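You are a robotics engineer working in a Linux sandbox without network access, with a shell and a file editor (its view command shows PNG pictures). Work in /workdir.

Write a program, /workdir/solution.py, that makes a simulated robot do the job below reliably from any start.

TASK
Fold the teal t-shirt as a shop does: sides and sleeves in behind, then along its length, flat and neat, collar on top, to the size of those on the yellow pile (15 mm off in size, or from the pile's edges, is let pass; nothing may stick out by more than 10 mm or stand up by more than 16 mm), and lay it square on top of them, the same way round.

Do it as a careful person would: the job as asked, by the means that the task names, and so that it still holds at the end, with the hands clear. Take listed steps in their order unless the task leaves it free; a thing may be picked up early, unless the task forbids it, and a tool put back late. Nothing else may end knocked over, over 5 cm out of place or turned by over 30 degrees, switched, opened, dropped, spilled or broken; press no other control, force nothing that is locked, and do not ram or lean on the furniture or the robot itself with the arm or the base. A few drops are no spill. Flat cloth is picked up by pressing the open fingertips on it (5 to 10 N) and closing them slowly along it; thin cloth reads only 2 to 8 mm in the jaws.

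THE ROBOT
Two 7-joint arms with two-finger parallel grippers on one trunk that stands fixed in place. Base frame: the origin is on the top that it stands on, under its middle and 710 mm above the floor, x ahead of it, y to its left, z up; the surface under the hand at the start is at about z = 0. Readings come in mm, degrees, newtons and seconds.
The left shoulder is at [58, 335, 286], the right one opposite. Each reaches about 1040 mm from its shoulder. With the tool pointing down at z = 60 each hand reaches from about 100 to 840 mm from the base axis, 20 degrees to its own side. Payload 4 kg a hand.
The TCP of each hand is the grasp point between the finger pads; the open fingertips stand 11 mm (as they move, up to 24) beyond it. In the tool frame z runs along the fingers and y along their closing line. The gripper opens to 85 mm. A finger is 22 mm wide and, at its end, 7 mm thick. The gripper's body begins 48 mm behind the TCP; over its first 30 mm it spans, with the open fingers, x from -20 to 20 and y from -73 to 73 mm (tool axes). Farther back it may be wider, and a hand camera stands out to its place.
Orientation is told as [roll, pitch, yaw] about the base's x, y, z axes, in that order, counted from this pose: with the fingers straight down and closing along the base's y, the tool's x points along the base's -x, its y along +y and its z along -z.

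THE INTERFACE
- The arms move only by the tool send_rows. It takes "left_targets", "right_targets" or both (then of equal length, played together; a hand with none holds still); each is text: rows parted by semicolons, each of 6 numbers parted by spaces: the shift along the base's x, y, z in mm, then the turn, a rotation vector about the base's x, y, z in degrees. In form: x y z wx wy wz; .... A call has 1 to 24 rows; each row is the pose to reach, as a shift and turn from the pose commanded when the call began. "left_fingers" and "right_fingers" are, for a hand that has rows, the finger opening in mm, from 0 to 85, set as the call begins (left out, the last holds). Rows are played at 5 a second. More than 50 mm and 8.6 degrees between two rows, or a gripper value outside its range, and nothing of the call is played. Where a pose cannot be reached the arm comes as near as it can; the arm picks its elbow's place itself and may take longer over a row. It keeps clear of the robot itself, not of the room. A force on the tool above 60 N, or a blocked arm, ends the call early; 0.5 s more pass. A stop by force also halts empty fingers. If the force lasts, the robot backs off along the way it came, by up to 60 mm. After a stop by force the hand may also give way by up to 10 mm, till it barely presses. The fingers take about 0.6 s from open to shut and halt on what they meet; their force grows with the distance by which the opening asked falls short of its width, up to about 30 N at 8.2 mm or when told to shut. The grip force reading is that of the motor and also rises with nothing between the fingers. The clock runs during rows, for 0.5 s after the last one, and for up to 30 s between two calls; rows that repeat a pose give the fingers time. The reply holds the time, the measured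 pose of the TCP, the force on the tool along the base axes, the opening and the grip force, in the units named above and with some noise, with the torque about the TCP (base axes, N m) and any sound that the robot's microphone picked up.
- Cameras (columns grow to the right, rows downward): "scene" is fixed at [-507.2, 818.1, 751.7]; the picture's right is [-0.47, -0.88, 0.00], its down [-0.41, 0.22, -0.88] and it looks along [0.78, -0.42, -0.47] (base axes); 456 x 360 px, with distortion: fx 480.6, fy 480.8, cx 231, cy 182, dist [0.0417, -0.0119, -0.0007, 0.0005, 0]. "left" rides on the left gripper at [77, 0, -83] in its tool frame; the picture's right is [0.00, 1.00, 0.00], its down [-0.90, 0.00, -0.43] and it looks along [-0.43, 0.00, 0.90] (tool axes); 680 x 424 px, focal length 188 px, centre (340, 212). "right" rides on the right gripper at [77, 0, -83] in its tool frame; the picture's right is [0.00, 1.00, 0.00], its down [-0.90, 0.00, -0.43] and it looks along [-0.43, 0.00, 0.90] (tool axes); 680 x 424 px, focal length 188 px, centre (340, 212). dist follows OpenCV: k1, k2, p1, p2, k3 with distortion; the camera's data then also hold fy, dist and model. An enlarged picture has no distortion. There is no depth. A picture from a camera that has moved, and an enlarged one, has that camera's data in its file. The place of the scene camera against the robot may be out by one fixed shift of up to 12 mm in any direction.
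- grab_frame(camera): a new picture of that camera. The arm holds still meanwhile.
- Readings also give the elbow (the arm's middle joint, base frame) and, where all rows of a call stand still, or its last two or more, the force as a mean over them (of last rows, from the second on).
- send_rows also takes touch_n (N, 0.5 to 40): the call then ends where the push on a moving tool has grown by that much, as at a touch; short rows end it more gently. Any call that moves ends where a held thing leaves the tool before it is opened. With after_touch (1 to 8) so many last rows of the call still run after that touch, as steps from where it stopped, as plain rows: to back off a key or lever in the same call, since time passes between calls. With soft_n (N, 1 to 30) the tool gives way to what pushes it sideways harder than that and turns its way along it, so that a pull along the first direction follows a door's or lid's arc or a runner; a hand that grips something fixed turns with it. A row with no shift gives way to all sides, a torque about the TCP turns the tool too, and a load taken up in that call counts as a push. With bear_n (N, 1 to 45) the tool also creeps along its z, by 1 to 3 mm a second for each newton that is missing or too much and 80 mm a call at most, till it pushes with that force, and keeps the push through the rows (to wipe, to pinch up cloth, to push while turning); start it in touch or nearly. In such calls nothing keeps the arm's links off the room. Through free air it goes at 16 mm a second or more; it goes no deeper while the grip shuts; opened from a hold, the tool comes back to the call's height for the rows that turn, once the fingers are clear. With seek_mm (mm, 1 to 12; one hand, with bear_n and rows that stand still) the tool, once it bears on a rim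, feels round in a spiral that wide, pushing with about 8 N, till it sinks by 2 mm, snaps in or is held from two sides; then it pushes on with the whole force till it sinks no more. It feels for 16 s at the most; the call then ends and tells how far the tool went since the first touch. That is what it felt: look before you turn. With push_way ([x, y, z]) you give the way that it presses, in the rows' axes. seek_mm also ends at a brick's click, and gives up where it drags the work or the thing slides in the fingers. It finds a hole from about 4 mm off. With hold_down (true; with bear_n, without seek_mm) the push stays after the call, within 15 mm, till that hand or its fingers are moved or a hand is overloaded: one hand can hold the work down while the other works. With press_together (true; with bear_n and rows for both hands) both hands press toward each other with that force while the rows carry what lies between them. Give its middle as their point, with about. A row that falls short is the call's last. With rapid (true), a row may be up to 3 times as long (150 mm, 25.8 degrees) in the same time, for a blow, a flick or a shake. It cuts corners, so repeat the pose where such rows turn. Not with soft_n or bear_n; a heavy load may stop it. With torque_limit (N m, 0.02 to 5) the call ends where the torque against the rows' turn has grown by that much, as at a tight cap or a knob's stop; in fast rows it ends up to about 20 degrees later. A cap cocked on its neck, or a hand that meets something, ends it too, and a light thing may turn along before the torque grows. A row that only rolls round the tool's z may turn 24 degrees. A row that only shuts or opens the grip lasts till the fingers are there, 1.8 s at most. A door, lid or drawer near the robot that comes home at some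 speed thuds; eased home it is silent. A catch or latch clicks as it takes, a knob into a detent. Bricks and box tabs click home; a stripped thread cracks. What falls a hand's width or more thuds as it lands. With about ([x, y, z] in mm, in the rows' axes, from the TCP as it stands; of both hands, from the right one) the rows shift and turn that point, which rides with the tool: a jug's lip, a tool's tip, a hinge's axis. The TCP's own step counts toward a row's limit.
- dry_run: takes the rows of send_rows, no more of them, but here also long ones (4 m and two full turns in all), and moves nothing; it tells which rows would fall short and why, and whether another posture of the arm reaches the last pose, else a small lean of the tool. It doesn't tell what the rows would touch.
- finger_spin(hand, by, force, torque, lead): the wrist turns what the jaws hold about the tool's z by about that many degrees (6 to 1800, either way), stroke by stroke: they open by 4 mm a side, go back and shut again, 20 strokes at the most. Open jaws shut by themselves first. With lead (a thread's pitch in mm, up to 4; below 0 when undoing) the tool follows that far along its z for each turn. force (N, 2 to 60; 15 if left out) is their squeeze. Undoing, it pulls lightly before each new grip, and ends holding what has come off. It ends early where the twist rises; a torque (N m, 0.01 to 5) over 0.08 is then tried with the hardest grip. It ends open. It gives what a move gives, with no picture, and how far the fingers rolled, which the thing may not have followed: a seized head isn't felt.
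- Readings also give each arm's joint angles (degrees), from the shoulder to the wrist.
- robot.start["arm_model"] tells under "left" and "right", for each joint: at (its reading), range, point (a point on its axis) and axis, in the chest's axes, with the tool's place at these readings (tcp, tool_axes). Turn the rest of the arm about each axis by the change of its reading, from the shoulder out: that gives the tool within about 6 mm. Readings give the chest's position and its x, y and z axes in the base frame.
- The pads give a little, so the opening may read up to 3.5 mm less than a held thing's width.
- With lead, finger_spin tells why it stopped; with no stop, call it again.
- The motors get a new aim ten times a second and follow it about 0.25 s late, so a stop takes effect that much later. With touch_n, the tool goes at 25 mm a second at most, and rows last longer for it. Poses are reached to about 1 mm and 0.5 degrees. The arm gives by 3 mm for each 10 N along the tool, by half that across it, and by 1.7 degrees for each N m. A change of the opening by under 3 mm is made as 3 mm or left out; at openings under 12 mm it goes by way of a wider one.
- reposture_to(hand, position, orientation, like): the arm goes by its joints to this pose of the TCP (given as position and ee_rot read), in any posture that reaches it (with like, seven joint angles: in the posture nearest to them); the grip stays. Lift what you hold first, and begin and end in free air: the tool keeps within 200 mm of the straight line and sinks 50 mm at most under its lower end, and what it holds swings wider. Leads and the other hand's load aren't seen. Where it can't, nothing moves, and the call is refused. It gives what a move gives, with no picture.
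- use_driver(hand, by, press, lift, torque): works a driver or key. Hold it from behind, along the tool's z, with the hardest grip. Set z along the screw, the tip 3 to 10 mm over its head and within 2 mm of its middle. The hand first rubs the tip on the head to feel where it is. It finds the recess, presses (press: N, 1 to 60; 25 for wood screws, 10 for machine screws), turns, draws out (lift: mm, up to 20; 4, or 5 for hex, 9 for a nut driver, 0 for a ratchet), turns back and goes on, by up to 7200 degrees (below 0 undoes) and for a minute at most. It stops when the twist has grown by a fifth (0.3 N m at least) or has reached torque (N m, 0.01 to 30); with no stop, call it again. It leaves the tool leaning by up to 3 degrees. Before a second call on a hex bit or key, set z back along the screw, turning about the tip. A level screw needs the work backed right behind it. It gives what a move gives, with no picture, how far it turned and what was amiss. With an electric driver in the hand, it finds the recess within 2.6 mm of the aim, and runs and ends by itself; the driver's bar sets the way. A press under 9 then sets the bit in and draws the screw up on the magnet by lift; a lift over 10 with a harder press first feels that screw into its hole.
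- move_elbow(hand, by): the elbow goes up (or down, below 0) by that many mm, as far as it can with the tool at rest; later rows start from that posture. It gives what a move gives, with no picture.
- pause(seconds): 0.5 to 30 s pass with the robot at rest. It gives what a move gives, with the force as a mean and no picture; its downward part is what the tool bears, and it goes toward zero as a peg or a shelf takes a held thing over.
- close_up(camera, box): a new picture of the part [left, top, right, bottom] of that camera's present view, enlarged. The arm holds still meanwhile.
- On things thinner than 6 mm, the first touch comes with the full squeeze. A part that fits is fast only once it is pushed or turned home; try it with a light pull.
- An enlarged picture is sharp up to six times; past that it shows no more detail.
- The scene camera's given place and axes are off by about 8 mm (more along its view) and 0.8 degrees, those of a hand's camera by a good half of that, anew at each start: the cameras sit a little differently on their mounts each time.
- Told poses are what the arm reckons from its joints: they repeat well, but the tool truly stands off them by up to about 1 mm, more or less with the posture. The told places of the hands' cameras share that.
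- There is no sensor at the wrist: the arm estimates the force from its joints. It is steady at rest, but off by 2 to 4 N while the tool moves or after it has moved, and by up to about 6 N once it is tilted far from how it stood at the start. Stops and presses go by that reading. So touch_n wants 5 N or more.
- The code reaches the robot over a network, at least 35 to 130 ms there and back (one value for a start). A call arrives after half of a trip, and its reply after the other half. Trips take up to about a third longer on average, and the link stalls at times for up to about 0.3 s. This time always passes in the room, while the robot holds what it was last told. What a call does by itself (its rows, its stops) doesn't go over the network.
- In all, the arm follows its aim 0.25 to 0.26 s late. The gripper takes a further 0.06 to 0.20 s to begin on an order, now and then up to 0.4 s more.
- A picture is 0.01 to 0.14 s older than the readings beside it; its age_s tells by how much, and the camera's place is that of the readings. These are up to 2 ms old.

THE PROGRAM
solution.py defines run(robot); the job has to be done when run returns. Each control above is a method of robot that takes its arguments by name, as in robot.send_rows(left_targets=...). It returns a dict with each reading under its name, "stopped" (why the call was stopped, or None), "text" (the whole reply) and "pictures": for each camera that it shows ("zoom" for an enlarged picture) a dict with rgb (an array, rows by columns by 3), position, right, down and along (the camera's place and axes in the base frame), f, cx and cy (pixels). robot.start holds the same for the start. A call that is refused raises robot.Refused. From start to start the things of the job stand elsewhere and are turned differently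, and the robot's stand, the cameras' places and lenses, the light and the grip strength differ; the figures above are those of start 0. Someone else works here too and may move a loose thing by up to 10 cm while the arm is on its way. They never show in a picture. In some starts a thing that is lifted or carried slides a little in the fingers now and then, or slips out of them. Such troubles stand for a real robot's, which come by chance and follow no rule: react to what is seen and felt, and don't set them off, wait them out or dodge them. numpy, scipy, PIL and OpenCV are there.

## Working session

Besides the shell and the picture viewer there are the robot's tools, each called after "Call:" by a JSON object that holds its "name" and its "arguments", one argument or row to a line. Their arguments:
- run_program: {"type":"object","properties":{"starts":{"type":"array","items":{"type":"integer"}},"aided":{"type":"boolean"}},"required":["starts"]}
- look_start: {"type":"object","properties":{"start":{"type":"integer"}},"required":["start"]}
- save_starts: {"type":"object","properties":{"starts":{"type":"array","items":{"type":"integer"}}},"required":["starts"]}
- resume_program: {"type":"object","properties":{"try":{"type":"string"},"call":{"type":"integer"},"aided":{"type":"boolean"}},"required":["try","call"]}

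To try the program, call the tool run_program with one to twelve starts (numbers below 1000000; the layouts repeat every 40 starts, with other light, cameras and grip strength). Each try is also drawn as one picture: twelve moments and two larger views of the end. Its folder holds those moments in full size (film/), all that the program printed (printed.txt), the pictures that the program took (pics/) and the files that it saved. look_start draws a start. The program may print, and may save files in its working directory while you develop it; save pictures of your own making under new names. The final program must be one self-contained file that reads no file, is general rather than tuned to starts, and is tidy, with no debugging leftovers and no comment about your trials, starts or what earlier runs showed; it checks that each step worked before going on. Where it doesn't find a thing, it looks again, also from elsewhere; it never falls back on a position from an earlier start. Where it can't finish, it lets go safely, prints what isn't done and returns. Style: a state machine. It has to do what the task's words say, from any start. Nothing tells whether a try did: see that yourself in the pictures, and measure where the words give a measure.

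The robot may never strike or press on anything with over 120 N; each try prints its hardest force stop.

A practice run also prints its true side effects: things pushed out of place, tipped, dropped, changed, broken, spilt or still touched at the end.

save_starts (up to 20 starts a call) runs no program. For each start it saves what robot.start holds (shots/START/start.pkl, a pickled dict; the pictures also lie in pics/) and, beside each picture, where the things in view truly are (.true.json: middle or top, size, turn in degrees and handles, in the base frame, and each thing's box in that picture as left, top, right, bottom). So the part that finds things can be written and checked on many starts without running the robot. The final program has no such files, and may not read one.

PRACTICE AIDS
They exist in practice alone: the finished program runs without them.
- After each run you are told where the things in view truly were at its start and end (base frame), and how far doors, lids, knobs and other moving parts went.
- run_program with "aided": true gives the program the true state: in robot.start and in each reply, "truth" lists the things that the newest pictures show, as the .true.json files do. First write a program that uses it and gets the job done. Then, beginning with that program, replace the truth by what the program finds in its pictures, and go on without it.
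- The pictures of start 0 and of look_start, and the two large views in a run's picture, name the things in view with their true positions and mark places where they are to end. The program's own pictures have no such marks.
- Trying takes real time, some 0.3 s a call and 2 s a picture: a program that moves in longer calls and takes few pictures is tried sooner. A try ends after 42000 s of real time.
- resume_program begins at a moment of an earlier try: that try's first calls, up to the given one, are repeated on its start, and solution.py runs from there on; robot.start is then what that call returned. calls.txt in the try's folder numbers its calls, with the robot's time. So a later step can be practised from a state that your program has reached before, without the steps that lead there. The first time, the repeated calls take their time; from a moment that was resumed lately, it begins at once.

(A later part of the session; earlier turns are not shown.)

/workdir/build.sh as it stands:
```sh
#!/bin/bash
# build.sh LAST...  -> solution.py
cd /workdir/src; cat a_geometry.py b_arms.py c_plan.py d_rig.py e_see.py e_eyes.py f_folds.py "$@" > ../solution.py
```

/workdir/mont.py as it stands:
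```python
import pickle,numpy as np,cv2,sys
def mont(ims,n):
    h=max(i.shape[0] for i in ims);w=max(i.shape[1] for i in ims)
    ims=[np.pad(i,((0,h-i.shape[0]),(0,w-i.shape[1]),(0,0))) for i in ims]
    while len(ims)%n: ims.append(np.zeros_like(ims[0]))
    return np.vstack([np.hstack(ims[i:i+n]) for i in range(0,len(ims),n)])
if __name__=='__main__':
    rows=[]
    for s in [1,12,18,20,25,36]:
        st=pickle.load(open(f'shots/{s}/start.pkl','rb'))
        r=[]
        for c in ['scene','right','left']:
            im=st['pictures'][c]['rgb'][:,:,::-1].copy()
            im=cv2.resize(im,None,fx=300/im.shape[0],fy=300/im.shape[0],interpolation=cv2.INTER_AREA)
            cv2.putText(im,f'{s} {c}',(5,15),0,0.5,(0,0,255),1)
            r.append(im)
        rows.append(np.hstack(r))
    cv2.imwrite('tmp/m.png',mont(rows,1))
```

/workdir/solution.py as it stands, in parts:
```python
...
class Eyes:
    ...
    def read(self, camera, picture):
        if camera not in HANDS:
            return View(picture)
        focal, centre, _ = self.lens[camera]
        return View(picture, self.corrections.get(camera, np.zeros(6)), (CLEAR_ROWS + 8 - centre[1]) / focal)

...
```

```bash
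cd /workdir/src; cat a_geometry.py b_arms.py c_plan.py
```

```text
import itertools

import cv2
import numpy as np
from scipy import ndimage, optimize
from scipy.sparse import csgraph
from scipy.spatial import ConvexHull
from scipy.spatial.transform import Rotation

HANDS = ("left", "right")
X_AXIS, Y_AXIS, UP = np.eye(3)
TOOL_DOWN = np.diag([-1.0, 1.0, -1.0])


class Setback(Exception):
    """A step did not do what it should."""


# ---------------------------------------------------------------- geometry

def turn(axis, degrees):
    """Rotation matrices about one unit axis, for an angle or an array of angles."""
    skew = np.cross(np.eye(3), axis)
    angle = np.radians(np.asarray(degrees, float))[..., None, None]
    return np.eye(3) + np.sin(angle) * skew + (1 - np.cos(angle)) * (skew @ skew)


def tool_axes(heading, roll=0.0, pitch=0.0, flip=0):
    """Tool axes for jaws that close across `heading`.

    The hand rolls about the heading, pitches about its closing line, and `flip`
    puts its camera on the other side.
    """
    return (turn(UP, heading) @ turn(X_AXIS, roll) @ turn(Y_AXIS, pitch)
            @ turn(UP, 180.0 * flip) @ TOOL_DOWN)


def wrap(degrees):
    return (degrees + 180.0) % 360.0 - 180.0


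def bearing(vector):
    return float(np.degrees(np.arctan2(vector[1], vector[0])))


def short_of(value, least):
    return np.maximum(least - value, 0.0)


class Frame:
    """A place on the table: u runs along `heading`, v to the left of it."""

    def __init__(self, origin, heading):
        self.origin = np.array([origin[0], origin[1], 0.0])
        self.heading = float(heading)
        self.axes = turn(UP, heading)

    def at(self, u, v, z=0.0):
        return self.origin + np.stack(np.broadcast_arrays(u, v, z), -1) @ self.axes.T

    def local(self, points):
        return (np.asarray(points) - self.origin) @ self.axes

    def moved(self, u, v, by=0.0):
        return Frame(self.at(u, v), self.heading + by)


def segment_gaps(first, second):
    """Distances between all segments of two sets, shaped (..., n, 2, 3) and (..., m, 2, 3)."""
    a, b = first[..., :, None, 0, :], second[..., None, :, 0, :]
    d, e = first[..., :, None, 1, :] - a, second[..., None, :, 1, :] - b
    r = a - b
    dd, ee, de, dr, er = (np.einsum("...i,...i", p, q)
                          for p, q in ((d, d), (e, e), (d, e), (d, r), (e, r)))
    s = np.clip((de * er - dr * ee) / (dd * ee - de * de + 1e-6), 0, 1)
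    t = np.clip((de * s + er) / ee, 0, 1)
    s = np.clip((de * t - dr) / dd, 0, 1)
    return np.linalg.norm(r + s[..., None] * d - t[..., None] * e, axis=-1)


# ---------------------------------------------------------------- the arms

WRIST_LENGTH = 309.5
# Capsules round an arm: column, upper arm, forearm, wrist, camera, plug, knuckles, fingers.
LIMB_RADII = np.array([50.0, 55.0, 50.0, 45.0, 36.0, 24.0, 26.0, 20.0])
HAND_LIMBS = np.array([[[0, 0, -WRIST_LENGTH], [0, 0, -100]], [[70, 0, -100], [55, 0, -150]],
                       [[-40, 0, -100], [-40, 0, -110]], [[0, -42, -52], [0, 42, -52]],
                       [[0, 0, -40], [0, 0, 0]]], float)
# The camera post between the arms: foot, bracket and pole.
POST_RADII = np.array([48.0, 32.0, 20.0])
POST = np.array([[[0, 0, 0], [0, 0, 40]], [[45, 0, 85], [-90, 0, 85]],
                 [[0, 0, 85], [-260, 0, 1115]]], float)


class Chain:
    """One arm's kinematics, worked out for many postures at once."""

    def __init__(self, start, hand):
        model = start["arm_model"][hand]
        chest, axes = np.array(start["chest position"], float), np.array(start["chest axes"], float)
        self.at, self.limits = np.array(model["at"], float), np.array(model["range"], float)
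        self.points = np.array(model["point"]) @ axes + chest
        self.axes = np.array(model["axis"]) @ axes
        self.axes /= np.linalg.norm(self.axes, axis=1)[:, None]
        self.tcp = np.array(model["tcp"]) @ axes + chest
        self.tool = (np.array(model["tool_axes"]) @ axes).T
        self.foot = self.points[0] * [1, 1, 0]

    def forward(self, joints):
        """TCP, tool axes, and each joint's point and axis."""
        rotation, shift, points, axes = np.eye(3), np.zeros(joints.shape[:-1] + (3,)), [], []
        for i, (point, axis) in enumerate(zip(self.points, self.axes)):
            points.append(rotation @ point + shift)
            axes.append(np.broadcast_to(rotation @ axis, shift.shape))
            rotation = rotation @ turn(axis, joints[..., i] - self.at[i])
            shift = points[-1] - rotation @ point
        return rotation @ self.tcp + shift, rotation @ self.tool, np.stack(points, -2), np.stack(axes, -2)

    def follow(self, joints, position, axes, rounds=2, swivel=None):
        """The least joint motion that reaches a pose; `swivel` fixes the upper arm's turn."""
        for _ in range(rounds):
            tcp, tool, points, pivots = self.forward(joints)
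            twist = 0.5 * np.cross(tool, axes, axis=-2).sum(-1)
            error = np.concatenate([(position - tcp) / 400, twist], -1)
            jacobian = np.concatenate([np.cross(pivots, tcp[:, None] - points) / 400, pivots], -1)
            if swivel is not None:
                error = np.column_stack([error, np.radians(swivel - joints[:, 2])])
                jacobian = np.concatenate([jacobian, np.tile(np.eye(7)[:, 2:3], (len(joints), 1, 1))], -1)
            gram = jacobian.swapaxes(1, 2) @ jacobian + 1e-4 * np.eye(error.shape[1])
            step = (jacobian @ np.linalg.solve(gram, error[..., None]))[..., 0]
            joints = joints + np.degrees(step / np.maximum(1, np.abs(step).max(1, keepdims=True) / 0.5))
        return joints

    def posture(self, position, axes, swivel):
        """Elbow-up postures for the given poses."""
        wrist = position - WRIST_LENGTH * axes[:, :, 2] - self.foot
        joints = np.tile([0.0, 35, 0, 80, 0, 55, 0], (len(axes), 1))
        joints[:, 0] = np.degrees(np.arctan2(wrist[:, 1], wrist[:, 0])) * self.axes[0, 2]
        _, tool, _, pivots = self.forward(joints)
        sine = np.einsum("ni,ni->n", np.cross(tool[:, :, 1], axes[:, :, 1]), pivots[:, 6])
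        joints[:, 6] = np.degrees(np.arctan2(sine, np.einsum("ni,ni->n", tool[:, :, 1], axes[:, :, 1])))
        return wrap(self.follow(joints, position, axes, 9, swivel))

    def limbs(self, joints):
        """The end points of the arm's capsules, and its TCP."""
        tcp, tool, points, _ = self.forward(joints)
        nodes = np.stack([np.broadcast_to(self.foot, tcp.shape)] + [points[..., i, :] for i in (1, 3, 5)], -2)
        hand = tcp[..., None, None, :] + HAND_LIMBS @ tool.swapaxes(-1, -2)[..., None, :, :]
        return np.concatenate([np.stack([nodes[..., :-1, :], nodes[..., 1:, :]], -2), hand], -3), tcp


class Room:
    """The space that the arms keep to: over the work and round their own feet."""

    def __init__(self, chains, things=()):
        ring = turn(UP, np.arange(0, 360, 30)) @ X_AXIS
        spots = [chain.foot + 190 * ring for chain in chains.values()]
        spots += [point + margin * ring for points, margin in things for point in points]
        self.walls = ConvexHull(np.concatenate(spots)[:, :2]).equations

    def depth(self, points):
        return -(points[..., :2] @ self.walls[:, :2].T + self.walls[:, 2]).max(-1)


def arm_trouble(chain, joints, limbs, room):
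    """How far postures break the margins to the joint limits, the table, the room and the post."""
    slack = np.minimum(joints - chain.limits[:, 0], chain.limits[:, 1] - joints)
    low = limbs[..., 1:7, :, 2].min(-1) - LIMB_RADII[1:7]
    inside = room.depth(limbs[..., 1:, :, :]).min(-1) - LIMB_RADII[1:]
    post = segment_gaps(limbs[..., 1:, :, :], POST) - LIMB_RADII[1:, None] - POST_RADII
    own = segment_gaps(limbs[..., 3:, :, :], limbs[..., :2, :, :]) - LIMB_RADII[3:, None] - LIMB_RADII[:2]
    return (2 * short_of(slack, np.array([6, 6, 6, 4, 6, 6, 6])).sum(-1) + 2 * short_of(joints[..., 3], 22)
            + short_of(low.min(-1), 20) + 0.5 * short_of(inside.min(-1), 0)
            + short_of(post.min((-1, -2)), 22) + short_of(own.min((-1, -2)), 18))


def gap_between(left, right):
    return (segment_gaps(left, right) - LIMB_RADII[:, None] - LIMB_RADII).min((-1, -2))


# ---------------------------------------------------------------- planning a two-handed stroke

ARM_GAP = 22.0
FINGER_WIDTH, FINGER_REACH = 22.0, 24.0


class Stroke:
    """The way of two grips on one crease, from the pinch to the release.

    A key is (frame, z, lean, stage): the crease lies along the frame's u with its middle at the
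    origin, z is the fingertips' height, and the cloth is laid down toward -v. `lean` raises the grip at +u over the other.
    `stage` runs from 0 (pinch) over 1 (lifted) and 2 (carried) to 3 (laid down).
    """

    def __init__(self, span, keys, side_fold=False, step=60.0):
        self.span, self.side_fold, self.splay = span, side_fold, 0.0
        table = np.array([[*frame.origin[:2], z, frame.heading, lean, stage] for frame, z, lean, stage in keys])
        table[:, 3] = np.unwrap(table[:, 3], period=360)
        rows, self.key_rows = [table[0]], [0]
        for a, b in zip(table, table[1:]):
            count = max(1, int(np.ceil(max(np.linalg.norm((b - a)[:3]) / step, abs(b - a)[3] / 6))))
            rows.extend(np.linspace(a, b, count + 1)[1:])
            self.key_rows.append(len(rows) - 1)
        rows = np.array(rows)
        self.middle, self.heading, self.lean, self.stage = rows[:, :3], rows[:, 3], rows[:, 4], rows[:, 5]

    def poses(self, style, hand, numbers):
        """TCP positions and tool axes of one hand, for each set of `numbers`."""
        end, flip = style[hand]
        _, pitch, pitch_change, *rolls = numbers[:, :6].T if hand == "left" else numbers[:, 6:12].T
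        blend = np.array([np.interp(self.stage, range(4), row) for row in np.eye(4)])
        roll = np.column_stack(rolls) @ blend[1:]
        pitch = pitch[:, None] + pitch_change[:, None] * np.clip(self.stage - 1, 0, 1)
        swing = np.sin(np.pi * np.clip(self.stage - 1, 0, 1))[:, None] * numbers[:, None, 12:14] * (0 if self.side_fold else 4)
        along = turn(UP, self.heading) @ X_AXIS * self.span + self.lean[:, None] * UP
        axes = tool_axes(self.heading, roll, pitch + end * self.splay * np.clip(self.stage, 0, 1), flip)
        tips = self.middle + end * along / 2 + np.pad(swing, ((0, 0), (0, 0), (0, 1)))
        tips[..., 2] += FINGER_WIDTH / 2 * np.abs(axes[..., 2, 0])
        return tips - FINGER_REACH * axes[..., 2], axes


class Plan:
    """A stroke, with the poses and postures that carry it out."""

    def __init__(self, stroke, search, joints):
        self.stroke, self.cost, self.trouble = stroke, search["cost"], search["trouble"]
        self.search = search
        self.joints = {hand: joints[hand][0] for hand in HANDS}
        self.poses = {hand: list(zip(*(part[0] for part in stroke.poses(search["style"], hand, search["best"][None]))))
                      for hand in HANDS}

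    def between(self, first, last):
        """Both hands' poses after key `first`, up to key `last`."""
        rows = self.stroke.key_rows
        return {hand: poses[rows[first] + 1:rows[last] + 1] for hand, poses in self.poses.items()}


class Planner:
    """Finds how the hands must lean, and the postures to begin in, for a stroke to be within reach."""

    # For each hand: swivel, pitch, its change in the carry, and roll at stages 1 to 3. Then the carry's swing.
    SPREAD = np.array([20, 22, 8, 15, 20, 20] * 2 + [12, 12], float)
    BOUND = np.array([70, 55, 45, 50, 55, 55] * 2 + [45, 45], float)
    PRICE = np.array([0.2, 1.0, 4.0, 0.4, 0.4, 0.8] * 2 + [0.2, 0.2]) / 400

    def __init__(self, chains):
        self.chains = chains
        self.random = np.random.default_rng(0)

    def roll_out(self, stroke, style, numbers, room):
        """Trouble along the stroke, and each hand's joints, for each set of numbers."""
        trouble, limbs, joints = 0.0, {}, {}
        for index, (hand, chain) in enumerate(self.chains.items()):
            position, axes = stroke.poses(style, hand, numbers)
            track = [chain.posture(position[:, 0], axes[:, 0], numbers[:, 6 * index])]
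            for row in range(1, position.shape[1]):
                track.append(chain.follow(track[-1], position[:, row], axes[:, row]))
            joints[hand] = np.stack(track, 1)
            limbs[hand], tcp = chain.limbs(joints[hand])
            haste = np.abs(np.diff(joints[hand], axis=1, prepend=joints[hand][:, :1])).max(-1)
            trouble = trouble + (arm_trouble(chain, joints[hand], limbs[hand], room)
                                 + short_of(1.5, np.linalg.norm(tcp - position, axis=-1))
                                 + short_of(22, haste))
        trouble = trouble + short_of(gap_between(*limbs.values()), ARM_GAP)
        return 0.7 * trouble.max(1) + 0.6 * trouble.mean(1), joints

    def improve(self, stroke, room, search, rounds, count=70):
        """Cross-entropy search that goes on from an earlier one."""
        for _ in range(rounds):
            numbers = self.random.multivariate_normal(search["mean"], search["spread"], count)
            numbers = np.clip(np.vstack([search["best"], search["mean"], numbers]), -self.BOUND, self.BOUND)
            trouble, _ = self.roll_out(stroke, search["style"], numbers, room)
            cost = trouble + numbers ** 2 @ self.PRICE
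            order = np.argsort(cost)[:count // 6]
            steps = numbers[order] - search["mean"]
            search.update(best=numbers[order[0]], cost=cost[order[0]], trouble=trouble[order[0]],
                          mean=numbers[order].mean(0),
                          spread=0.6 * search["spread"] + 0.4 * steps.T @ steps / len(order) + 0.1 * np.eye(14))

    def plan(self, stroke, room):
        searches = [dict(style={"left": (end, left), "right": (-end, right)}, best=np.zeros(14),
                         mean=np.zeros(14), spread=np.diag(self.SPREAD ** 2))
                    for end in (1, -1) for left in (0, 1) for right in (0, 1)]
        for keep, rounds in ((8, 2), (4, 4), (2, 8), (1, 16)):
            searches = searches[:keep]
            for search in searches:
                self.improve(stroke, room, search, rounds)
            searches.sort(key=lambda search: search["cost"])
        return Plan(stroke, searches[0], self.roll_out(stroke, searches[0]["style"], searches[0]["best"][None], room)[1])
```

```bash
cd /workdir/src; cat d_rig.py f_folds.py g_job.py devbase.py dev2.py
```

```text
# ---------------------------------------------------------------- moving the robot

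ROWS_PER_CALL = 14


class Rig:
    """The robot's controls, in absolute poses."""

    def __init__(self, robot):
        self.robot, self.reading = robot, robot.start
        self.chains = {hand: Chain(robot.start, hand) for hand in HANDS}
        self.aim = {hand: self.pose(hand) for hand in HANDS}

    def pose(self, hand):
        turned = Rotation.from_euler("xyz", self.reading[hand + "_ee_rot"], degrees=True)
        return np.array(self.reading[hand + "_position"], float), turned.as_matrix() @ TOOL_DOWN

    def joints(self, hand):
        return np.array(self.reading[hand + "_joint angles"], float)

    def opening(self, hand):
        return self.reading[hand + "_opening"]

    def row(self, hand, position, axes):
        twist = Rotation.from_matrix(axes @ self.aim[hand][1].T).as_rotvec(degrees=True)
        return " ".join(f"{value:.2f}" for value in np.r_[position - self.aim[hand][0], twist])

    def send(self, paths, fingers=None, **options):
        """One call of rows; `paths` holds a list of poses for each hand that moves."""
        for hand, path in paths.items():
            options[hand + "_targets"] = "; ".join(self.row(hand, *pose) for pose in path)
            if fingers is not None:
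                options[hand + "_fingers"] = float(fingers)
        try:
            self.reading = self.robot.send_rows(**options)
            fault = self.reading["stopped"]
        except self.robot.Refused as refusal:
            self.reading, fault = self.robot.pause(seconds=0.5), str(refusal)
        for hand, path in paths.items():
            position, axes = self.pose(hand)
            if "bear_n" in options and not fault:
                self.aim[hand] = position, path[-1][1]
                continue
            if not fault and np.linalg.norm(position - path[-1][0]) > 8:
                fault = f"the {hand} hand fell short"
            self.aim[hand] = (position, axes) if fault else path[-1]
        if fault:
            raise Setback(fault)

    def play(self, paths, fingers=None, step=45.0, **options):
        """Move through the poses, in rows of at most `step` mm."""
        rows = {hand: [self.aim[hand]] for hand in paths}
        for goals in zip(*paths.values()):
            legs = {}
            for hand, (position, axes) in zip(paths, goals):
                here, turned = rows[hand][-1]
                legs[hand] = here, turned, position - here, Rotation.from_matrix(axes @ turned.T).as_rotvec()
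            count = int(1 + max(max(np.linalg.norm(shift) / step, np.degrees(np.linalg.norm(twist)) / 8)
                                for _, _, shift, twist in legs.values()))
            for hand, (here, turned, shift, twist) in legs.items():
                rows[hand] += [(here + share * shift, Rotation.from_rotvec(share * twist).as_matrix() @ turned)
                               for share in np.arange(1, count + 1) / count]
        total = len(next(iter(rows.values())))
        for chunk in np.array_split(np.arange(1, total), -(-(total - 1) // ROWS_PER_CALL)):
            self.send({hand: [path[i] for i in chunk] for hand, path in rows.items()}, fingers, **options)

    def shift(self, hands, by, fingers=None, **options):
        self.play({hand: [(self.aim[hand][0] + by, self.aim[hand][1])] for hand in hands}, fingers, **options)

    def pinch(self, hands, force=7):
        """Press the open fingertips on the cloth and close them along it."""
        self.send({hand: [(self.aim[hand][0] - depth * UP, self.aim[hand][1]) for depth in (1.5, 3, 3)]
                   for hand in hands}, bear_n=force, push_way=[0, 0, -1])
        self.send({hand: [self.aim[hand]] for hand in hands}, 0, bear_n=force, push_way=[0, 0, -1])

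    def stops(self, hand, goal):
        """Postures that an arm may pass through on its way to `goal`."""
        here = self.joints(hand)
        lifts = [np.array([swing, -rise, 0, fold, 0, rise - fold, 0])
                 for swing, rise, fold in ((0, 14, 0), (0, 26, 18), (22, 16, 10), (-22, 16, 10), (45, 22, 18), (-45, 22, 18))]
        return np.array([here, goal, (here + goal) / 2] + [end + lift for end in (here, goal) for lift in lifts])

    def route(self, goals, room):
        """The cheapest order of one-armed joint moves that brings both arms to their goals."""
        stops = {hand: self.stops(hand, goals[hand]) for hand in HANDS}
        share = np.linspace(0, 1, 11)[:, None]
        costs = {}
        for hand, other in (HANDS, HANDS[::-1]):
            chain, nodes = self.chains[hand], stops[hand]
            joints = nodes[:, None, None] * (1 - share) + nodes[None, :, None] * share
            limbs, tcp = chain.limbs(joints)
            stray = np.linalg.norm(tcp - tcp[:, :, :1] * (1 - share) - tcp[:, :, -1:] * share, axis=-1)
            floor = min(140, tcp[0, 0, 0, 2] - 3, tcp[1, 1, 0, 2] - 3)
            trouble = arm_trouble(chain, joints, limbs, room) + short_of(150, stray) + short_of(tcp[..., 2], floor)
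            gaps = np.array([gap_between(limbs, still) for still in self.chains[other].limbs(stops[other])[0]])
            trouble = trouble + short_of(gaps, ARM_GAP)
            costs[hand] = 10 + np.abs(nodes[:, None] - nodes).max(-1) / 20 + 4 * trouble.max(-1)
        size = len(stops["left"])
        graph = np.zeros((size,) * 4)
        for still in range(size):
            graph[:, still, :, still] = costs["left"][still]
            graph[still, :, still, :] = costs["right"][still]
        end = [int(np.abs(stops[hand][1] - stops[hand][0]).max() > 0.01) for hand in HANDS]
        _, before = csgraph.dijkstra(graph.reshape(size ** 2, -1), indices=0, return_predecessors=True)
        node, moves = end[0] * size + end[1], []
        while node:
            hand = "left" if node // size != before[node] // size else "right"
            moves.insert(0, (hand, stops[hand][node // size if hand == "left" else node % size]))
            node = before[node]
        return moves

    def travel(self, goals, room):
        """Bring empty hands to new postures; `goals` holds joint angles for the hands that move."""
        for hand, joints in self.route({hand: goals.get(hand, self.joints(hand)) for hand in HANDS}, room):
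            position, axes, _, _ = self.chains[hand].forward(joints)
            orientation = Rotation.from_matrix(axes @ TOOL_DOWN).as_euler("xyz", degrees=True)
            try:
                self.reading = self.robot.reposture_to(hand=hand, position=position.tolist(),
                                                       orientation=orientation.tolist(), like=joints.tolist())
            except self.robot.Refused as refusal:
                raise Setback(str(refusal)) from refusal
            self.aim[hand] = self.pose(hand) if self.reading["stopped"] else (position, axes)
            if self.reading["stopped"]:
                raise Setback(self.reading["stopped"])


# ---------------------------------------------------------------- the folds

HOVER = 125.0
HEM_GRIP, SHOULDER_GRIP = 22.0, 345.0
FIRST_LINE, SECOND_LINE = 76.0, 93.0
# The grips' way in the second side fold: (outward shift, height at the shoulder, height at the hem).
# They rise in an arc about the first crease, which so stays on the table.
SECOND_WAY = [(-12, 25, 25), (-12, 80, 80), (-44, 140, 140), (-92, 174, 168), (-140, 168, 146),
              (-120, 132, 100), (-50, 72, 42), (23, 14, 10), (37, 5, 5)]
# The grips' way over the pile: (distance from its hem edge, height).
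LAYING_WAY = [(205, 225), (205, 200), (190, 170), (85, 60), (20, 14), (10, 9)]
COLLAR_HALF, LENGTH_SPAN = 213.0, 96.0


def first_way(drag):
    """The grips' way in the first side fold, which draws the shirt along by about `drag`."""
    return [(-12, 25, 25), (min(-12, drag - 140), 155, 155), (drag - 212, 192, 192), (drag - 198, 158, 158),
            (drag - 105, 50, 48), (drag - 12, 8, 8), (drag, 5, 5)]


def side_stroke(shirt, side, line, way):
    """Pinch the shirt `line` mm to one side of its middle and lay that side under."""
    crease = shirt.moved((HEM_GRIP + SHOULDER_GRIP) / 2, side * line, 90 + 90 * side)
    top = int(np.argmax([point[1] for point in way]))
    stages = np.interp(range(len(way)), [-1, top, top + 1, len(way) - 1], [0, 1, 2, 3])
    keys = [(crease, HOVER, 0, 0), (crease, 0, 0, 0)]
    keys += [(crease.moved(0, -out), (shoulder + hem) / 2, side * (hem - shoulder), stage)
             for (out, shoulder, hem), stage in zip(way, stages)]
    keys.append((keys[-1][0], HOVER, 0, 3))
    return Stroke(SHOULDER_GRIP - HEM_GRIP, keys, side_fold=True)


def length_stroke(strip, pile):
    """Pinch the strip across at its frame's origin, carry it over the pile and lay its hem half under."""
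    crease = strip.moved(0, 0, -90)
    heights = [height for _, height in LAYING_WAY]
    laying = [(pile.moved(u, 0, -90), PILE_TOP + height, 0, stage)
              for (u, height), stage in zip(LAYING_WAY, np.interp(heights, [heights[-1], heights[0]], [3, 2]))]
    keys = [(crease, HOVER, 0, 0), (crease, 0, 0, 0), (crease.moved(0, 8), 28, 0, 0.1),
            (crease.moved(0, 25), laying[0][1], 0, 1), *laying, (laying[-1][0], PILE_TOP + 75, 0, 3)]
    return Stroke(LENGTH_SPAN, keys)


# ---------------------------------------------------------------- the job

TABLE = Frame((0, 0), 0), (-450, -750), (1000, 1000)
LENGTH_OPENING, LENGTH_FORCE = 44, 10


def corners(frame, low, high, z):
    """The corners and the middle of a level rectangle."""
    u, v = np.array([*itertools.product(*zip(low, high)), np.add(low, high) / 2]).T
    return frame.at(u, v, z)


class Job:
    """The state machine: each state is a method that returns the next one."""

    def __init__(self, robot):
        self.rig = Rig(robot)
        self.eyes, self.planner = Eyes(self.rig), Planner(self.rig.chains)
        self.views = [self.eyes.read(*item) for item in robot.start["pictures"].items()]
        self.known = {"hands": ([self.rig.pose(hand)[0] for hand in HANDS], 110)}
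        self.shirt = self.pile = self.side = None
        self.lookers = HANDS

    @property
    def room(self):
        return Room(self.rig.chains, self.known.values())

    def run(self):
        state = self.find_shirt
        while state:
            state = state()

    # ---- looking

    def look(self, points, **options):
        hand, yaw = self.eyes.face(points, self.room, **options)
        self.views.append(self.eyes.take(hand))
        return self.views[-1], hand, yaw

    def find_shirt(self):
        sheet = Sheet(*TABLE, 3, 6)
        self.shirt, share = best_match(evidence(self.views, sheet, TEAL), sheet, SHIRT)
        if share < 0.35:
            raise Setback("the teal shirt is not in sight")
        self.known["shirt"] = self.shirt.at(*SHIRT.T), 120
        return self.measure_shirt

    def measure_shirt(self):
        """Two looks from opposite sides give the shirt's place and the camera's seat on its mount."""
        sightings, hands, yaws = [], self.lookers, []
        for _ in range(2):
            view, hand, yaw = self.look(self.shirt.at(*SHIRT[::2].T, 3), hands=hands, unlike=yaws)
            sightings.append((view, trace(view, Sheet(self.shirt, (-130, -370), (530, 370), 3, 1.5), TEAL)[0]))
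            self.shirt = fit_shape(sightings[-1][1], self.shirt, SHIRT)[0]
            hands, yaws = [hand], [yaw]
        self.eyes.corrections[hand], self.shirt = calibrate(sightings, self.shirt)
        self.known["shirt"] = self.shirt.at(*SHIRT.T), 130
        return self.find_pile

    def find_pile(self):
        sheet = Sheet(*TABLE, PILE_RIM, 6)
        self.pile, share = best_match(evidence(self.views, sheet, YELLOW), sheet, PILE)
        if share < 0.4:
            raise Setback("the yellow pile is not in sight")
        hand = self.measure_pile()
        if hand not in self.eyes.corrections:
            self.lookers = [hand]
            return self.measure_shirt
        return self.fold_first_side

    def measure_pile(self):
        middle = self.pile.moved(95, 0)
        self.known["pile"] = corners(middle, (-95, -95), (95, 95), 0), 150
        view, hand, _ = self.look(corners(middle, (-125, -125), (125, 125), PILE_TOP))
        outline, _ = trace(view, Sheet(middle, (-230, -230), (230, 230), PILE_RIM, 1.5), YELLOW)
        middle = Frame(outline.mean(0), middle.heading)
        fits = [fit_shape(outline, middle.moved(0, 0, by).moved(-95, 0), PILE)[0] for by in range(0, 360, 45)]
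        self.pile = min(fits, key=lambda frame: np.abs(distances(frame.local(outline), PILE)).mean())
        return hand

    # ---- folding

    def grip(self, plan, opening, force=7, start=5):
        self.rig.travel({hand: joints[0] for hand, joints in plan.joints.items()}, self.room)
        down = {hand: poses[-1] for hand, poses in plan.between(0, 1).items()}
        self.rig.play({hand: [(position + z * UP, axes) for z in (40, start)] for hand, (position, axes) in down.items()},
                      opening)
        self.rig.pinch(HANDS, force)

    def let_go(self, plan, opening):
        rig = self.rig
        rig.send({hand: [rig.aim[hand]] for hand in HANDS}, opening)
        rig.play({hand: [(rig.aim[hand][0] - 22 * rig.aim[hand][1][:, 2] + 10 * UP, rig.aim[hand][1]), poses[-1]]
                  for hand, poses in plan.poses.items()})

    def fold_side(self, plan):
        self.grip(plan, 30)
        self.rig.play(plan.between(1, -2), step=30)
        self.let_go(plan, 24)

    def fold_first_side(self):
        """Choose the side, and how far to draw the shirt, so that both side folds are within reach."""
        options = []
        away = -np.sign(self.shirt.local(self.pile.origin)[1])
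        for side, drag in ((away, 37), (away, 100), (away, 150), (-away, 37)):
            after = self.shirt.moved(0, side * (drag + 8))
            plans = [self.planner.plan(stroke, self.room) for stroke in (
                side_stroke(self.shirt, side, FIRST_LINE, first_way(drag)),
                side_stroke(after, -side, SECOND_LINE, SECOND_WAY))]
            options.append((plans[0].cost + plans[1].cost + drag / 60, side, after, plans[0]))
            if min(option[0] for option in options) < 2.5 + drag / 60:
                break
        _, self.side, self.shirt, plan = min(options, key=lambda option: option[0])
        self.fold_side(plan)
        return self.check_first_side

    def check_first_side(self):
        u, v = np.array([(0, -100), (0, 170), (215, 205), (300, 255), (405, 50), (390, -100), (200, 0)], float).T
        view, _, _ = self.look(self.shirt.at(u, -self.side * v, 5))
        outline, _ = trace(view, Sheet(self.shirt, (-130, -370), (530, 370), 3, 1.5), TEAL)
        self.shirt, share = fit_shape(outline[-self.side * self.shirt.local(outline)[:, 1] > -20], self.shirt, SHIRT)
        return self.fold_second_side

    def fold_second_side(self):
        self.fold_side(self.planner.plan(side_stroke(self.shirt, -self.side, SECOND_LINE, SECOND_WAY), self.room))
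        self.shirt = self.shirt.moved(0, -self.side * 52)
        return self.check_strip

    def check_strip(self):
        view, _, _ = self.look(corners(self.shirt, (-20, -115), (415, 115), 10))
        outline, _ = trace(view, Sheet(self.shirt, (-130, -250), (530, 250), 9, 1), TEAL)
        points = self.shirt.local(outline)
        right, left = (edge_line(points, side, 20, 350) for side in (-1, 1))
        offset, slope = (left + right) / 2
        strip = self.shirt.moved(0, offset, np.degrees(np.arctan(slope)))
        self.shirt = strip.moved(strip.local(outline)[:, 0].max() - 395, 0)
        self.widths = (left - right) @ [[1, 1], [HEM_GRIP, SHOULDER_GRIP]]
        return self.fold_onto_pile

    def fold_onto_pile(self):
        plan = self.planner.plan(length_stroke(self.shirt.moved(397 - COLLAR_HALF, 0), self.pile), self.room)
        self.grip(plan, LENGTH_OPENING, LENGTH_FORCE, 9)
        self.rig.play(plan.between(1, 4), step=30)
        self.rig.play(plan.between(4, -2), step=30)
        self.let_go(plan, 30)
        return self.check_packet

    def check_packet(self):
        self.look(corners(self.pile, (-25, -120), (225, 120), PILE_TOP + 15))
        return None


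def run(robot):
    Job(robot).run()

import os, time, pickle, builtins, traceback
_log = open('log.txt', 'w')
def log(*a): builtins.print(*a, file=_log, flush=True)
START = int(os.getcwd().split('start')[-1]); VAR = START // 40
class Spy:
    def __init__(s, robot):
        s.r = robot; s.start = robot.start; s.Refused = robot.Refused; s.n = 0; s.tag = 'start'; s.t0 = time.time(); s.truth = {}; s.last = robot.start; s.note(robot.start)
    def note(s, r):
        for t in r.get('truth', []):
            if t['name'].startswith('teal'): s.truth['shirt'] = t
            if t['name'].startswith('folded'): s.truth['top' if t['centre'][2] > 20 else 'low'] = t
    def keep(s, r, cam, z=''):
        s.note(r); p = list(r['pictures'].values())[0]
        pickle.dump(dict(pic=p, truth=r.get('truth'), hand=cam, corr=s.job.eyes.corrections.get(cam, np.zeros(6)), pile=s.job.pile and (s.job.pile.origin, s.job.pile.heading), shirt=s.job.shirt and (s.job.shirt.origin, s.job.shirt.heading)), open('v%02d_%s%s.pkl' % (s.n, s.tag, z), 'wb')); s.n += 1
        t = s.truth.get('shirt')
        if t and not z: log('   T', {k: t[k] for k in ('centre', 'corners', 'top_z', 'own_corners', 'neck')})
        return r
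    def grab_frame(s, camera): return s.keep(s.r.grab_frame(camera=camera), camera)
    def close_up(s, camera, box): return s.keep(s.r.close_up(camera=camera, box=box), camera, 'z')
    def show(s, what):
        l = s.last; log(what, 't=%.1f' % l['time'], 'real %.0f' % (time.time() - s.t0), l['stopped'] or '')
        for h in HANDS: log('    ', h, l[h + '_position'], l[h + '_ee_rot'], 'F', l[h + '_ft_force'], 'op', l[h + '_opening'], 'J', l[h + '_joint angles'])
    def send_rows(s, **k):
        s.last = s.r.send_rows(**k); s.show('shut' if k.get('left_fingers', k.get('right_fingers')) == 0 else 'rows'); return s.last
    def reposture_to(s, **k):
        s.last = s.r.reposture_to(**k); s.show('post'); return s.last
    def pause(s, **k):
        s.last = s.r.pause(**k); s.show('PAUSE'); return s.last
def instrument(job, spy):
    spy.job = job
    def wrap_state(name):
        f = getattr(job, name)
        def g(*a, **k):
            spy.tag = name; log('STATE', name); out = f(*a, **k)
            log('  shirt', job.shirt and (job.shirt.origin[:2].round(1).tolist(), round(job.shirt.heading, 1)), 'pile', job.pile and (job.pile.origin[:2].round(1).tolist(), round(job.pile.heading, 1)), 'widths', getattr(job, 'widths', None))
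            return out
        g.__name__ = name
        setattr(job, name, g)
    for name in dir(Job):
        if name.split('_')[0] in ('find', 'measure', 'fold', 'check', 'spread', 'lay') and name != 'fold_side': wrap_state(name)
    plan = job.planner.plan
    def p(*a, **k):
        r = plan(*a, **k); log('plan', spy.tag, 'trouble %.1f cost %.1f' % (r.trouble, r.cost), list(r.search['style'].values()), r.search['best'].round().astype(int).tolist()); return r
    job.planner.plan = p
    look = job.look
    def l(points, **k):
        r = look(points, **k)
        if spy.tag in ('check_strip', 'check_packet'):
            px = r[0].project(points)[0]; spy.close_up(r[1], [int(x) for x in (*np.maximum(px.min(0) - 10, 0), *np.minimum(px.max(0) + 10, [680, 424]))])
        return r
    job.look = l
def run(robot):
    global LENGTH_SPAN, LENGTH_OPENING, LENGTH_FORCE, length_stroke
    cfg = [(70, 40, 7, 0), (85, 40, 7, 0), (100, 40, 7, 0), (115, 40, 7, 0), (70, 56, 11, 0), (85, 56, 11, 0), (100, 56, 11, 0), (115, 56, 11, 0),
           (100, 30, 11, 0), (85, 70, 11, 0), (100, 44, 11, 25), (140, 44, 11, 25)][VAR % 12]
    LENGTH_SPAN, LENGTH_OPENING, LENGTH_FORCE, splay = cfg; log('CFG', cfg)
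    old = length_stroke
    def length_stroke(*a):
        s = old(*a); s.splay = splay; return s
    spy = Spy(robot); job = Job(spy); instrument(job, spy)
    job.run()
    job.look(corners(job.pile, (-25, -120), (225, 120), PILE_TOP + 15) , hands=list(job.eyes.corrections)[:1], unlike=[0, 180])
```

```bash
cd /workdir/src; cat e_see.py e_eyes.py; cat ../vw.py
```

```text
# ---------------------------------------------------------------- reading pictures

def mirrored(half):
    """A whole outline from its left half, counter-clockwise in (u, v)."""
    half = np.array(half, float)
    return np.vstack([half * [1, -1], half[::-1]])


# Outlines with u from the hem edge toward the collar.
SHIRT = mirrored([(0, 148.5), (231, 150.5), (217, 187), (296, 236), (335, 179), (352, 146),
                  (388, 60), (397, 50), (389, 38), (383.5, 10)])
PILE = mirrored([(0, 20), (4, 55), (10, 76), (21, 83), (156, 85), (168, 78), (180, 55), (189, 45), (183, 18)])
PILE_TOP, PILE_RIM = 41.0, 30.0
CLEAR_ROWS = 222  # Below this row a hand camera sees its own fingers.


class View:
    """A picture, with the means to lay it flat on a level plane."""

    def __init__(self, picture, correction=np.zeros(6), clear_slope=np.inf):
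        self.told = np.array(picture["position"], float), np.array([picture[n] for n in ("right", "down", "along")]).T
        self.eye, self.axes = self.corrected(correction)
        self.focal = np.array([picture["f"], picture.get("fy", picture["f"])])
        self.centre = np.array([picture["cx"], picture["cy"]])
        self.radial = picture.get("dist", [0, 0])[:2]
        self.clear_slope = clear_slope
        self.rgb = cv2.GaussianBlur(np.asarray(picture["rgb"], np.float32), (0, 0), 0.7)

    def corrected(self, correction):
        """The camera's place and axes, given its shift and turn on the mount."""
        eye, axes = self.told
        return eye + axes @ correction[:3], axes @ Rotation.from_rotvec(correction[3:], degrees=True).as_matrix()

    def project(self, points):
        """Pixels of points, and whether they are in clear sight."""
        rays = (points - self.eye) @ self.axes
        slope = rays[..., :2] / np.maximum(rays[..., 2:], 1)
        square = np.minimum((slope ** 2).sum(-1, keepdims=True), 1)
        pixels = self.centre + self.focal * slope * (1 + self.radial[0] * square + self.radial[1] * square ** 2)
        steep = self.eye[2] - points[..., 2] > 0.3 * np.linalg.norm(rays, axis=-1)
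        inside = ((pixels > 1) & (pixels < np.array(self.rgb.shape[1::-1]) - 2)).all(-1)
        return pixels, inside & steep & (rays[..., 2] > 1) & (slope[..., 1] < self.clear_slope)

    def shades(self, points):
        """How teal and how yellow a grid of points looks, and which of them are in sight."""
        pixels, seen = self.project(points)
        red, green, blue = np.moveaxis(cv2.remap(self.rgb, pixels.astype(np.float32), None, cv2.INTER_LINEAR), -1, 0)
        light = (red + green + blue) / 3 + 8
        teal, yellow = ((green + blue) / 2 - red) / light, (green - blue) / light
        return {"teal": np.where(np.abs(yellow) < 0.17, teal, np.minimum(teal, 0.1)),
                "yellow": np.where(np.abs(red - green - 0.3 * light) < 0.3 * light, yellow, np.minimum(yellow, 0.3)),
                "seen": seen}


class Colour:
    """The shade that marks a cloth: `sure` inside it, `edge` on its outline, `bare` beside it."""

    def __init__(self, name, sure, edge, bare):
        self.name, self.sure, self.edge, self.bare = name, sure, edge, bare


TEAL, YELLOW = Colour("teal", 0.27, 0.11, -0.14), Colour("yellow", 0.5, 0.45, 0.36)


class Sheet:
    """A level grid of points in a frame."""

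    def __init__(self, frame, low, high, z, pitch):
        self.frame, self.low, self.z, self.pitch = frame, np.array(low, float), z, pitch
        self.u, self.v = np.meshgrid(*(np.arange(a, b, pitch) for a, b in zip(low, high)), indexing="ij")
        self.points = frame.at(self.u, self.v, z)

    def at(self, rows, columns):
        return self.frame.at(self.low[0] + self.pitch * rows, self.low[1] + self.pitch * columns, self.z)


def evidence(views, sheet, colour):
    """+1 where any view shows the cloth, below 0 where they show something else, 0 where unknown."""
    shades = [view.shades(sheet.points) for view in views]
    cloth = np.any([shade["seen"] & (shade[colour.name] > colour.sure) for shade in shades], 0)
    bare = np.any([shade["seen"] & (shade[colour.name] < colour.bare) for shade in shades], 0)
    cloth = ndimage.binary_fill_holes(ndimage.binary_opening(cloth, iterations=2))
    return np.where(cloth, 1.0, -0.4 * bare).astype(np.float32)


def best_match(votes, sheet, shape):
    """The place of a shape that agrees best with the votes, and the share of it that is seen there."""
    middle = (shape.min(0) + shape.max(0)) / 2
    half = int(np.linalg.norm(shape - middle, axis=1).max() / sheet.pitch) + 7
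    padded, best = np.pad(votes, half), (-np.inf,)
    for heading in range(-180, 180, 5):
        corners = (shape - middle) @ turn(UP, heading)[:2, :2].T / sheet.pitch + half
        inside = cv2.fillPoly(np.zeros((2 * half + 1,) * 2, np.uint8), [np.round(corners[:, ::-1]).astype(np.int32)], 1)
        stencil = (1.6 * inside - 0.6 * cv2.dilate(inside, np.ones((11, 11), np.uint8))).astype(np.float32)
        _, score, _, (column, row) = cv2.minMaxLoc(cv2.matchTemplate(padded, stencil, cv2.TM_CCORR))
        if score > best[0]:
            window = padded[row:row + 2 * half + 1, column:column + 2 * half + 1]
            best = score, Frame(sheet.at(row, column), heading).moved(*-middle), (window[inside > 0] > 0).mean()
    return best[1:]


def trace(view, sheet, colour):
    """The outline of the largest patch of a colour, and whether all of it is in sight."""
    shade = view.shades(sheet.points)
    patches, count = ndimage.label(ndimage.binary_opening(shade["seen"] & (shade[colour.name] > colour.edge), iterations=2))
    weights = ndimage.sum(shade[colour.name] > colour.sure, patches, range(count + 1))[1:]
    if not count or weights.max() * sheet.pitch ** 2 < 4000:
        return np.zeros((0, 3)), False
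    patch = (patches == 1 + np.argmax(weights)).astype(np.uint8)
    columns, rows = max(cv2.findContours(patch, cv2.RETR_EXTERNAL, cv2.CHAIN_APPROX_NONE)[0], key=len)[::2, 0].T
    clear = ndimage.binary_erosion(shade["seen"], iterations=3)[rows, columns]
    return sheet.at(rows[clear], columns[clear]), clear.mean() > 0.97


def distances(points, shape):
    """Signed distances of (u, v) points from a shape's outline, outside being positive."""
    sides = np.roll(shape, -1, 0) - shape
    offsets = points[:, None, :2] - shape
    offsets = offsets - np.clip((offsets * sides).sum(-1) / (sides ** 2).sum(-1), 0, 1)[..., None] * sides
    nearest = np.linalg.norm(offsets, axis=-1).argmin(1)
    offset, side = offsets[np.arange(len(points)), nearest], sides[nearest]
    return np.linalg.norm(offset, axis=1) * np.sign(offset[:, 0] * side[:, 1] - offset[:, 1] * side[:, 0])


def fit_shape(outline, frame, shape):
    """The frame near `frame` in which a shape lies on an outline, and the share of the outline that fits."""
    pivot = frame.moved(shape[:, 0].mean(), 0)

    def place(numbers):
        return pivot.moved(*numbers).moved(-shape[:, 0].mean(), 0)

    numbers = np.zeros(3)
    for loss, scale in (("soft_l1", 8), ("cauchy", 2)):
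        numbers = optimize.least_squares(lambda x: distances(place(x).local(outline), shape), numbers,
                                         loss=loss, f_scale=scale, diff_step=1e-3, x_scale=[3, 3, 1]).x
    return place(numbers), np.mean(np.abs(distances(place(numbers).local(outline), shape)) < 5)


def calibrate(sightings, frame):
    """A camera's shift and turn on its mount, and the flat shirt's frame, from (view, outline) pairs."""
    rays = [(outline[::3] - view.eye) @ view.axes for view, outline in sightings]

    def misfit(numbers):
        errors = [numbers[3:] / [3, 3, 3, 0.3, 0.3, 0.3]]
        for (view, outline), own in zip(sightings, rays):
            eye, axes = view.corrected(numbers[3:])
            ways = own @ axes.T
            points = eye + ways * (outline[0, 2] - eye[2]) / ways[:, 2:]
            errors.append(0.4 * np.clip(distances(frame.moved(*numbers[:3]).local(points), SHIRT), -25, 25))
        return np.concatenate(errors)

    numbers = optimize.least_squares(misfit, np.full(9, 0.01), loss="soft_l1").x
    return numbers[3:], frame.moved(*numbers[:3])


def edge_line(points, side, low, high):
    """Offset and slope of one side's edge between u = `low` and `high`, for (u, v) points."""
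    middle = (points[:, 1].min() + points[:, 1].max()) / 2
    edge = points[(points[:, 0] > low) & (points[:, 0] < high) & (side * (points[:, 1] - middle) > 0)]
    if len(edge) < 10:
        raise Setback("an edge of the shirt is out of sight")
    return optimize.least_squares(lambda x: x[0] + x[1] * edge[:, 0] - edge[:, 1], [np.median(edge[:, 1]), 0],
                                  loss="cauchy", f_scale=2, x_scale=[100, 1]).x


# ---------------------------------------------------------------- pointing the hand cameras

class Eyes:
    """Takes pictures with the hand cameras from places where nothing is in the way."""

    def __init__(self, rig):
        self.rig, self.random = rig, np.random.default_rng(1)
        self.mount, self.lens, self.corrections = {}, {}, {}
        for hand in HANDS:
            picture, (position, axes) = rig.robot.start["pictures"][hand], rig.pose(hand)
            self.mount[hand] = ((np.array(picture["position"]) - position) @ axes,
                                axes.T @ np.array([picture[name] for name in ("right", "down", "along")]).T)
            self.lens[hand] = picture["f"], np.array([picture["cx"], picture["cy"]]), picture["rgb"].shape[1]

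    def viewpoint(self, hand, points, room, unlike=()):
        """Joints that bring all `points` into the hand's picture, and what that view costs."""
        chain, (offset, camera), (focal, centre, width) = self.rig.chains[hand], self.mount[hand], self.lens[hand]
        middle = points.mean(0)
        mean, spread = np.array([0, 0, 380, 0, 0, 0, 0.0]), np.array([110, 110, 90, 150, 18, 18, 12.0])
        numbers = self.random.normal(mean, spread, (900, 7))
        for shrink in (0.35, 0.15, 0.06, 0.0):
            axes = tool_axes(*numbers[:, 3:6].T)
            eye = middle + numbers[:, :3]
            joints = chain.posture(eye - axes @ offset, axes, numbers[:, 6])
            limbs, tcp = chain.limbs(joints)
            rays = (points - eye[:, None]) @ axes @ camera
            pixels = centre + focal * rays[..., :2] / np.maximum(rays[..., 2:], 1)
            outside = short_of(pixels, 12).sum(-1) + short_of([width - 12, CLEAR_ROWS], pixels).sum(-1)
            sight = np.stack(np.broadcast_arrays(eye[:, None], points), -2)
            hidden = short_of(segment_gaps(sight, limbs[:, :3]) - LIMB_RADII[:3], 5).max(-1).mean(-1)
            alike = sum(1 + np.cos(np.radians(numbers[:, 3] - yaw)) for yaw in unlike)
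            cost = (2 * arm_trouble(chain, joints, limbs, room) + np.linalg.norm(tcp + axes @ offset - eye, axis=1)
                    + short_of(tcp[:, 2], 170) + 0.6 * outside.mean(-1) + 0.1 * outside.max(-1) + hidden + 4 * alike
                    + 0.02 * numbers[:, 2] + 0.04 * np.hypot(*numbers[:, :2].T)
                    + 0.005 * np.abs(joints - self.rig.joints(hand)).sum(1))
            best = np.argsort(cost)[:6]
            chosen = numbers[best]
            numbers = np.vstack([chosen, self.random.normal(np.repeat(chosen, 50, 0), shrink * spread)])
        return dict(hand=hand, joints=joints[best[0]], cost=cost[best[0]], yaw=chosen[0, 3],
                    limbs=limbs[best[0]], sight=sight[best[0]])

    def aside(self, view, room):
        """Joints for the other arm that keep it out of a view."""
        other = HANDS[view["hand"] == "left"]
        chain, here = self.rig.chains[other], self.rig.joints(other)
        swing, rise, fold, twist = self.random.uniform([-110, -10, -15, -60], [110, 50, 60, 60], (400, 4)).T
        change = np.column_stack([swing, -rise, 0 * rise, fold, 0 * rise, rise - fold, twist])
        joints = here + np.vstack([np.zeros(7), change])
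        limbs, tcp = chain.limbs(joints)
        hidden = short_of(segment_gaps(view["sight"], limbs[:, 1:]) - LIMB_RADII[1:], 25).max((-1, -2))
        cost = (2 * arm_trouble(chain, joints, limbs, room) + 2 * short_of(gap_between(limbs, view["limbs"]), 45)
                + 0.5 * hidden + short_of(tcp[:, 2], 150) + 0.01 * np.abs(joints - here).sum(1))
        return {other: joints[np.argmin(cost)]}

    def face(self, points, room, hands=HANDS, unlike=()):
        """Move the better placed camera over `points`; one that is calibrated is preferred."""
        view = min((self.viewpoint(hand, points, room, unlike) for hand in hands),
                   key=lambda view: view["cost"] + 8 * (view["hand"] not in self.corrections))
        self.rig.travel({view["hand"]: view["joints"], **self.aside(view, room)}, room)
        return view["hand"], view["yaw"]

    def read(self, camera, picture):
        if camera not in HANDS:
            return View(picture)
        focal, centre, _ = self.lens[camera]
        return View(picture, self.corrections.get(camera, np.zeros(6)), (CLEAR_ROWS + 8 - centre[1]) / focal)

    def take(self, camera):
        return self.read(camera, self.rig.robot.grab_frame(camera=camera)["pictures"][camera])
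import sys,glob,pickle,cv2,numpy as np,os
from mont import mont
# vw.py ncols res tag[:k] run...   top-down view of stored looks
def rect(p,o,a,u0,u1,v0,v1,res,z):
    U=np.array([np.cos(np.radians(a)),np.sin(np.radians(a)),0]);V=np.cross([0,0,1],U)
    u,v=np.meshgrid(np.arange(u1,u0,-res),np.arange(v1,v0,-res),indexing='ij')
    d=np.array([o[0],o[1],z])+u[...,None]*U+v[...,None]*V-p['position'];w=d@p['along']
    return cv2.remap(np.ascontiguousarray(p['rgb'][:,:,::-1]),(p['cx']+p['f']*(d@p['right'])/w).astype('f4'),(p['cy']+p['f']*(d@p['down'])/w).astype('f4'),cv2.INTER_LINEAR)
def find(a): return sorted(glob.glob('runs/*'+a))[-1]
if __name__=='__main__':
    n=int(sys.argv[1]);res=float(sys.argv[2]);tag,_,k=sys.argv[3].partition(':');ims=[]
    for a in sys.argv[4:]:
      for d in sorted(glob.glob('runs/'+a)):
        fs=sorted(glob.glob(d+'/v*_%s.pkl'%tag))
        if not fs: continue
        for kk in (k or '0').split(','):
            r=pickle.load(open(fs[int(kk)],'rb'));T=r['truth'] or []
            t=[t for t in T if t['name'].startswith('teal')];t=t[0] if t else None
            if tag.startswith('end'):
                P=[t for f in sorted(glob.glob(d+'/v*.pkl')) for t in (pickle.load(open(f,'rb'))['truth'] or []) if t['name'].startswith('folded') and t['centre'][2]>20][-1]
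                d_=np.array(t['neck'])-t['centre'];a0=np.degrees(np.arctan2(d_[1],d_[0]));a_=a0+(P['yaw']+90-a0+90)%180-90
                im=rect(r['pic'],P['centre'],a_,-140,140,-135,135,res,55)
                cv2.rectangle(im,(int(45/res),int(40.5/res)),(int(225/res),int(239.5/res)),(0,0,255),1)
            else:
                d_=np.array(t['neck'])-t['centre'];a_=np.degrees(np.arctan2(d_[1],d_[0]));hw=135 if tag.startswith('strip') else 220
                im=rect(r['pic'],t['centre'],a_,-245,215,-hw,hw,res,10)
                if tag.startswith('strip'):
                    for v in (-82,82): cv2.line(im,(int((hw-v)/res),0),(int((hw-v)/res),im.shape[0]),(0,0,255),1)
            cv2.putText(im,d.split('start')[-1]+' top %.0f'%t['top_z'],(5,15),0,.5,(0,0,255),1);ims.append(im)
    cv2.imwrite('tmp/m.png',mont(ims,n))
```

```bash
cd /workdir; ./build.sh g_job.py devbase.py dev2.py; python -c "import ast;ast.parse(open('solution.py').read())"; sed -i "s/if tag.startswith('end'):/if tag.startswith(('end','check_packet')):/; s/hw=135 if tag.startswith('strip') else 220/hw=135 if 'strip' in tag else 220/; s/if tag.startswith('strip'):/if 'strip' in tag:/" vw.py; cat pv.py tq.py
```

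```text
import sys,glob,pickle,cv2,numpy as np
from mont import mont
# pv.py ncols scale pattern run...
n=int(sys.argv[1]);sc=float(sys.argv[2]);ims=[]
for a in sys.argv[4:]:
  for d in sorted(glob.glob('runs/'+a)):
    for f in sorted(glob.glob(d+'/v*'+sys.argv[3]+'.pkl')):
        r=pickle.load(open(f,'rb'));im=r['pic']['rgb'][:,:,::-1];im=cv2.resize(im,None,fx=sc,fy=sc,interpolation=cv2.INTER_AREA if sc<1 else cv2.INTER_CUBIC)
        cv2.putText(im,d.split('start')[-1]+' '+f.split('/')[-1][:-4]+' '+r['hand'],(5,15),0,.45,(0,0,255),1);ims.append(im)
cv2.imwrite('tmp/m.png',mont(ims,n))
import sys,ast,glob,re,numpy as np
for a in sys.argv[1:]:
  for d in sorted(glob.glob('runs/'+a)):
    L=open(d+'/log.txt').read().split('\n');print(d);hands={};seen=False
    for i,l in enumerate(L):
        if l.startswith('look strip'): seen=True;strip=ast.literal_eval(L[i+1][5:])
        if not seen: continue
        m=re.match(r'\s+(left|right) (\[.*?\])',l)
        if m: hands[m[1]]=np.array(ast.literal_eval(m[2]))
        t=None
        if l.startswith('shut'): shut=i
        if len(hands)==2 and m and m[1]=='right' and L[i-2].startswith('shut'): t=strip
        if l.startswith('   T {') and L[i-1].startswith('     model'): t=ast.literal_eval(l[5:])
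        if t:
            o=(hands['left']+hands['right'])/2;V=(hands['left']-hands['right'])*[1,1,0];V/=np.linalg.norm(V)
            if (np.array(strip['own_corners'][0])-strip['own_corners'][1])@V<0 and t is strip: sg=-1
            elif t is strip: sg=1
            V=V*sg;U=np.cross(V,[0,0,1])
            f=lambda p:'(%4.0f %4.0f %4.0f)'%((p-o)@U,(p-o)@V,p[2]-o[2])
            print('  out',*[f(np.array(p)) for p in t['corners']],' own',*[f(np.array(p)) for p in t['own_corners']],'neck',f(np.array(t['neck'])))
```

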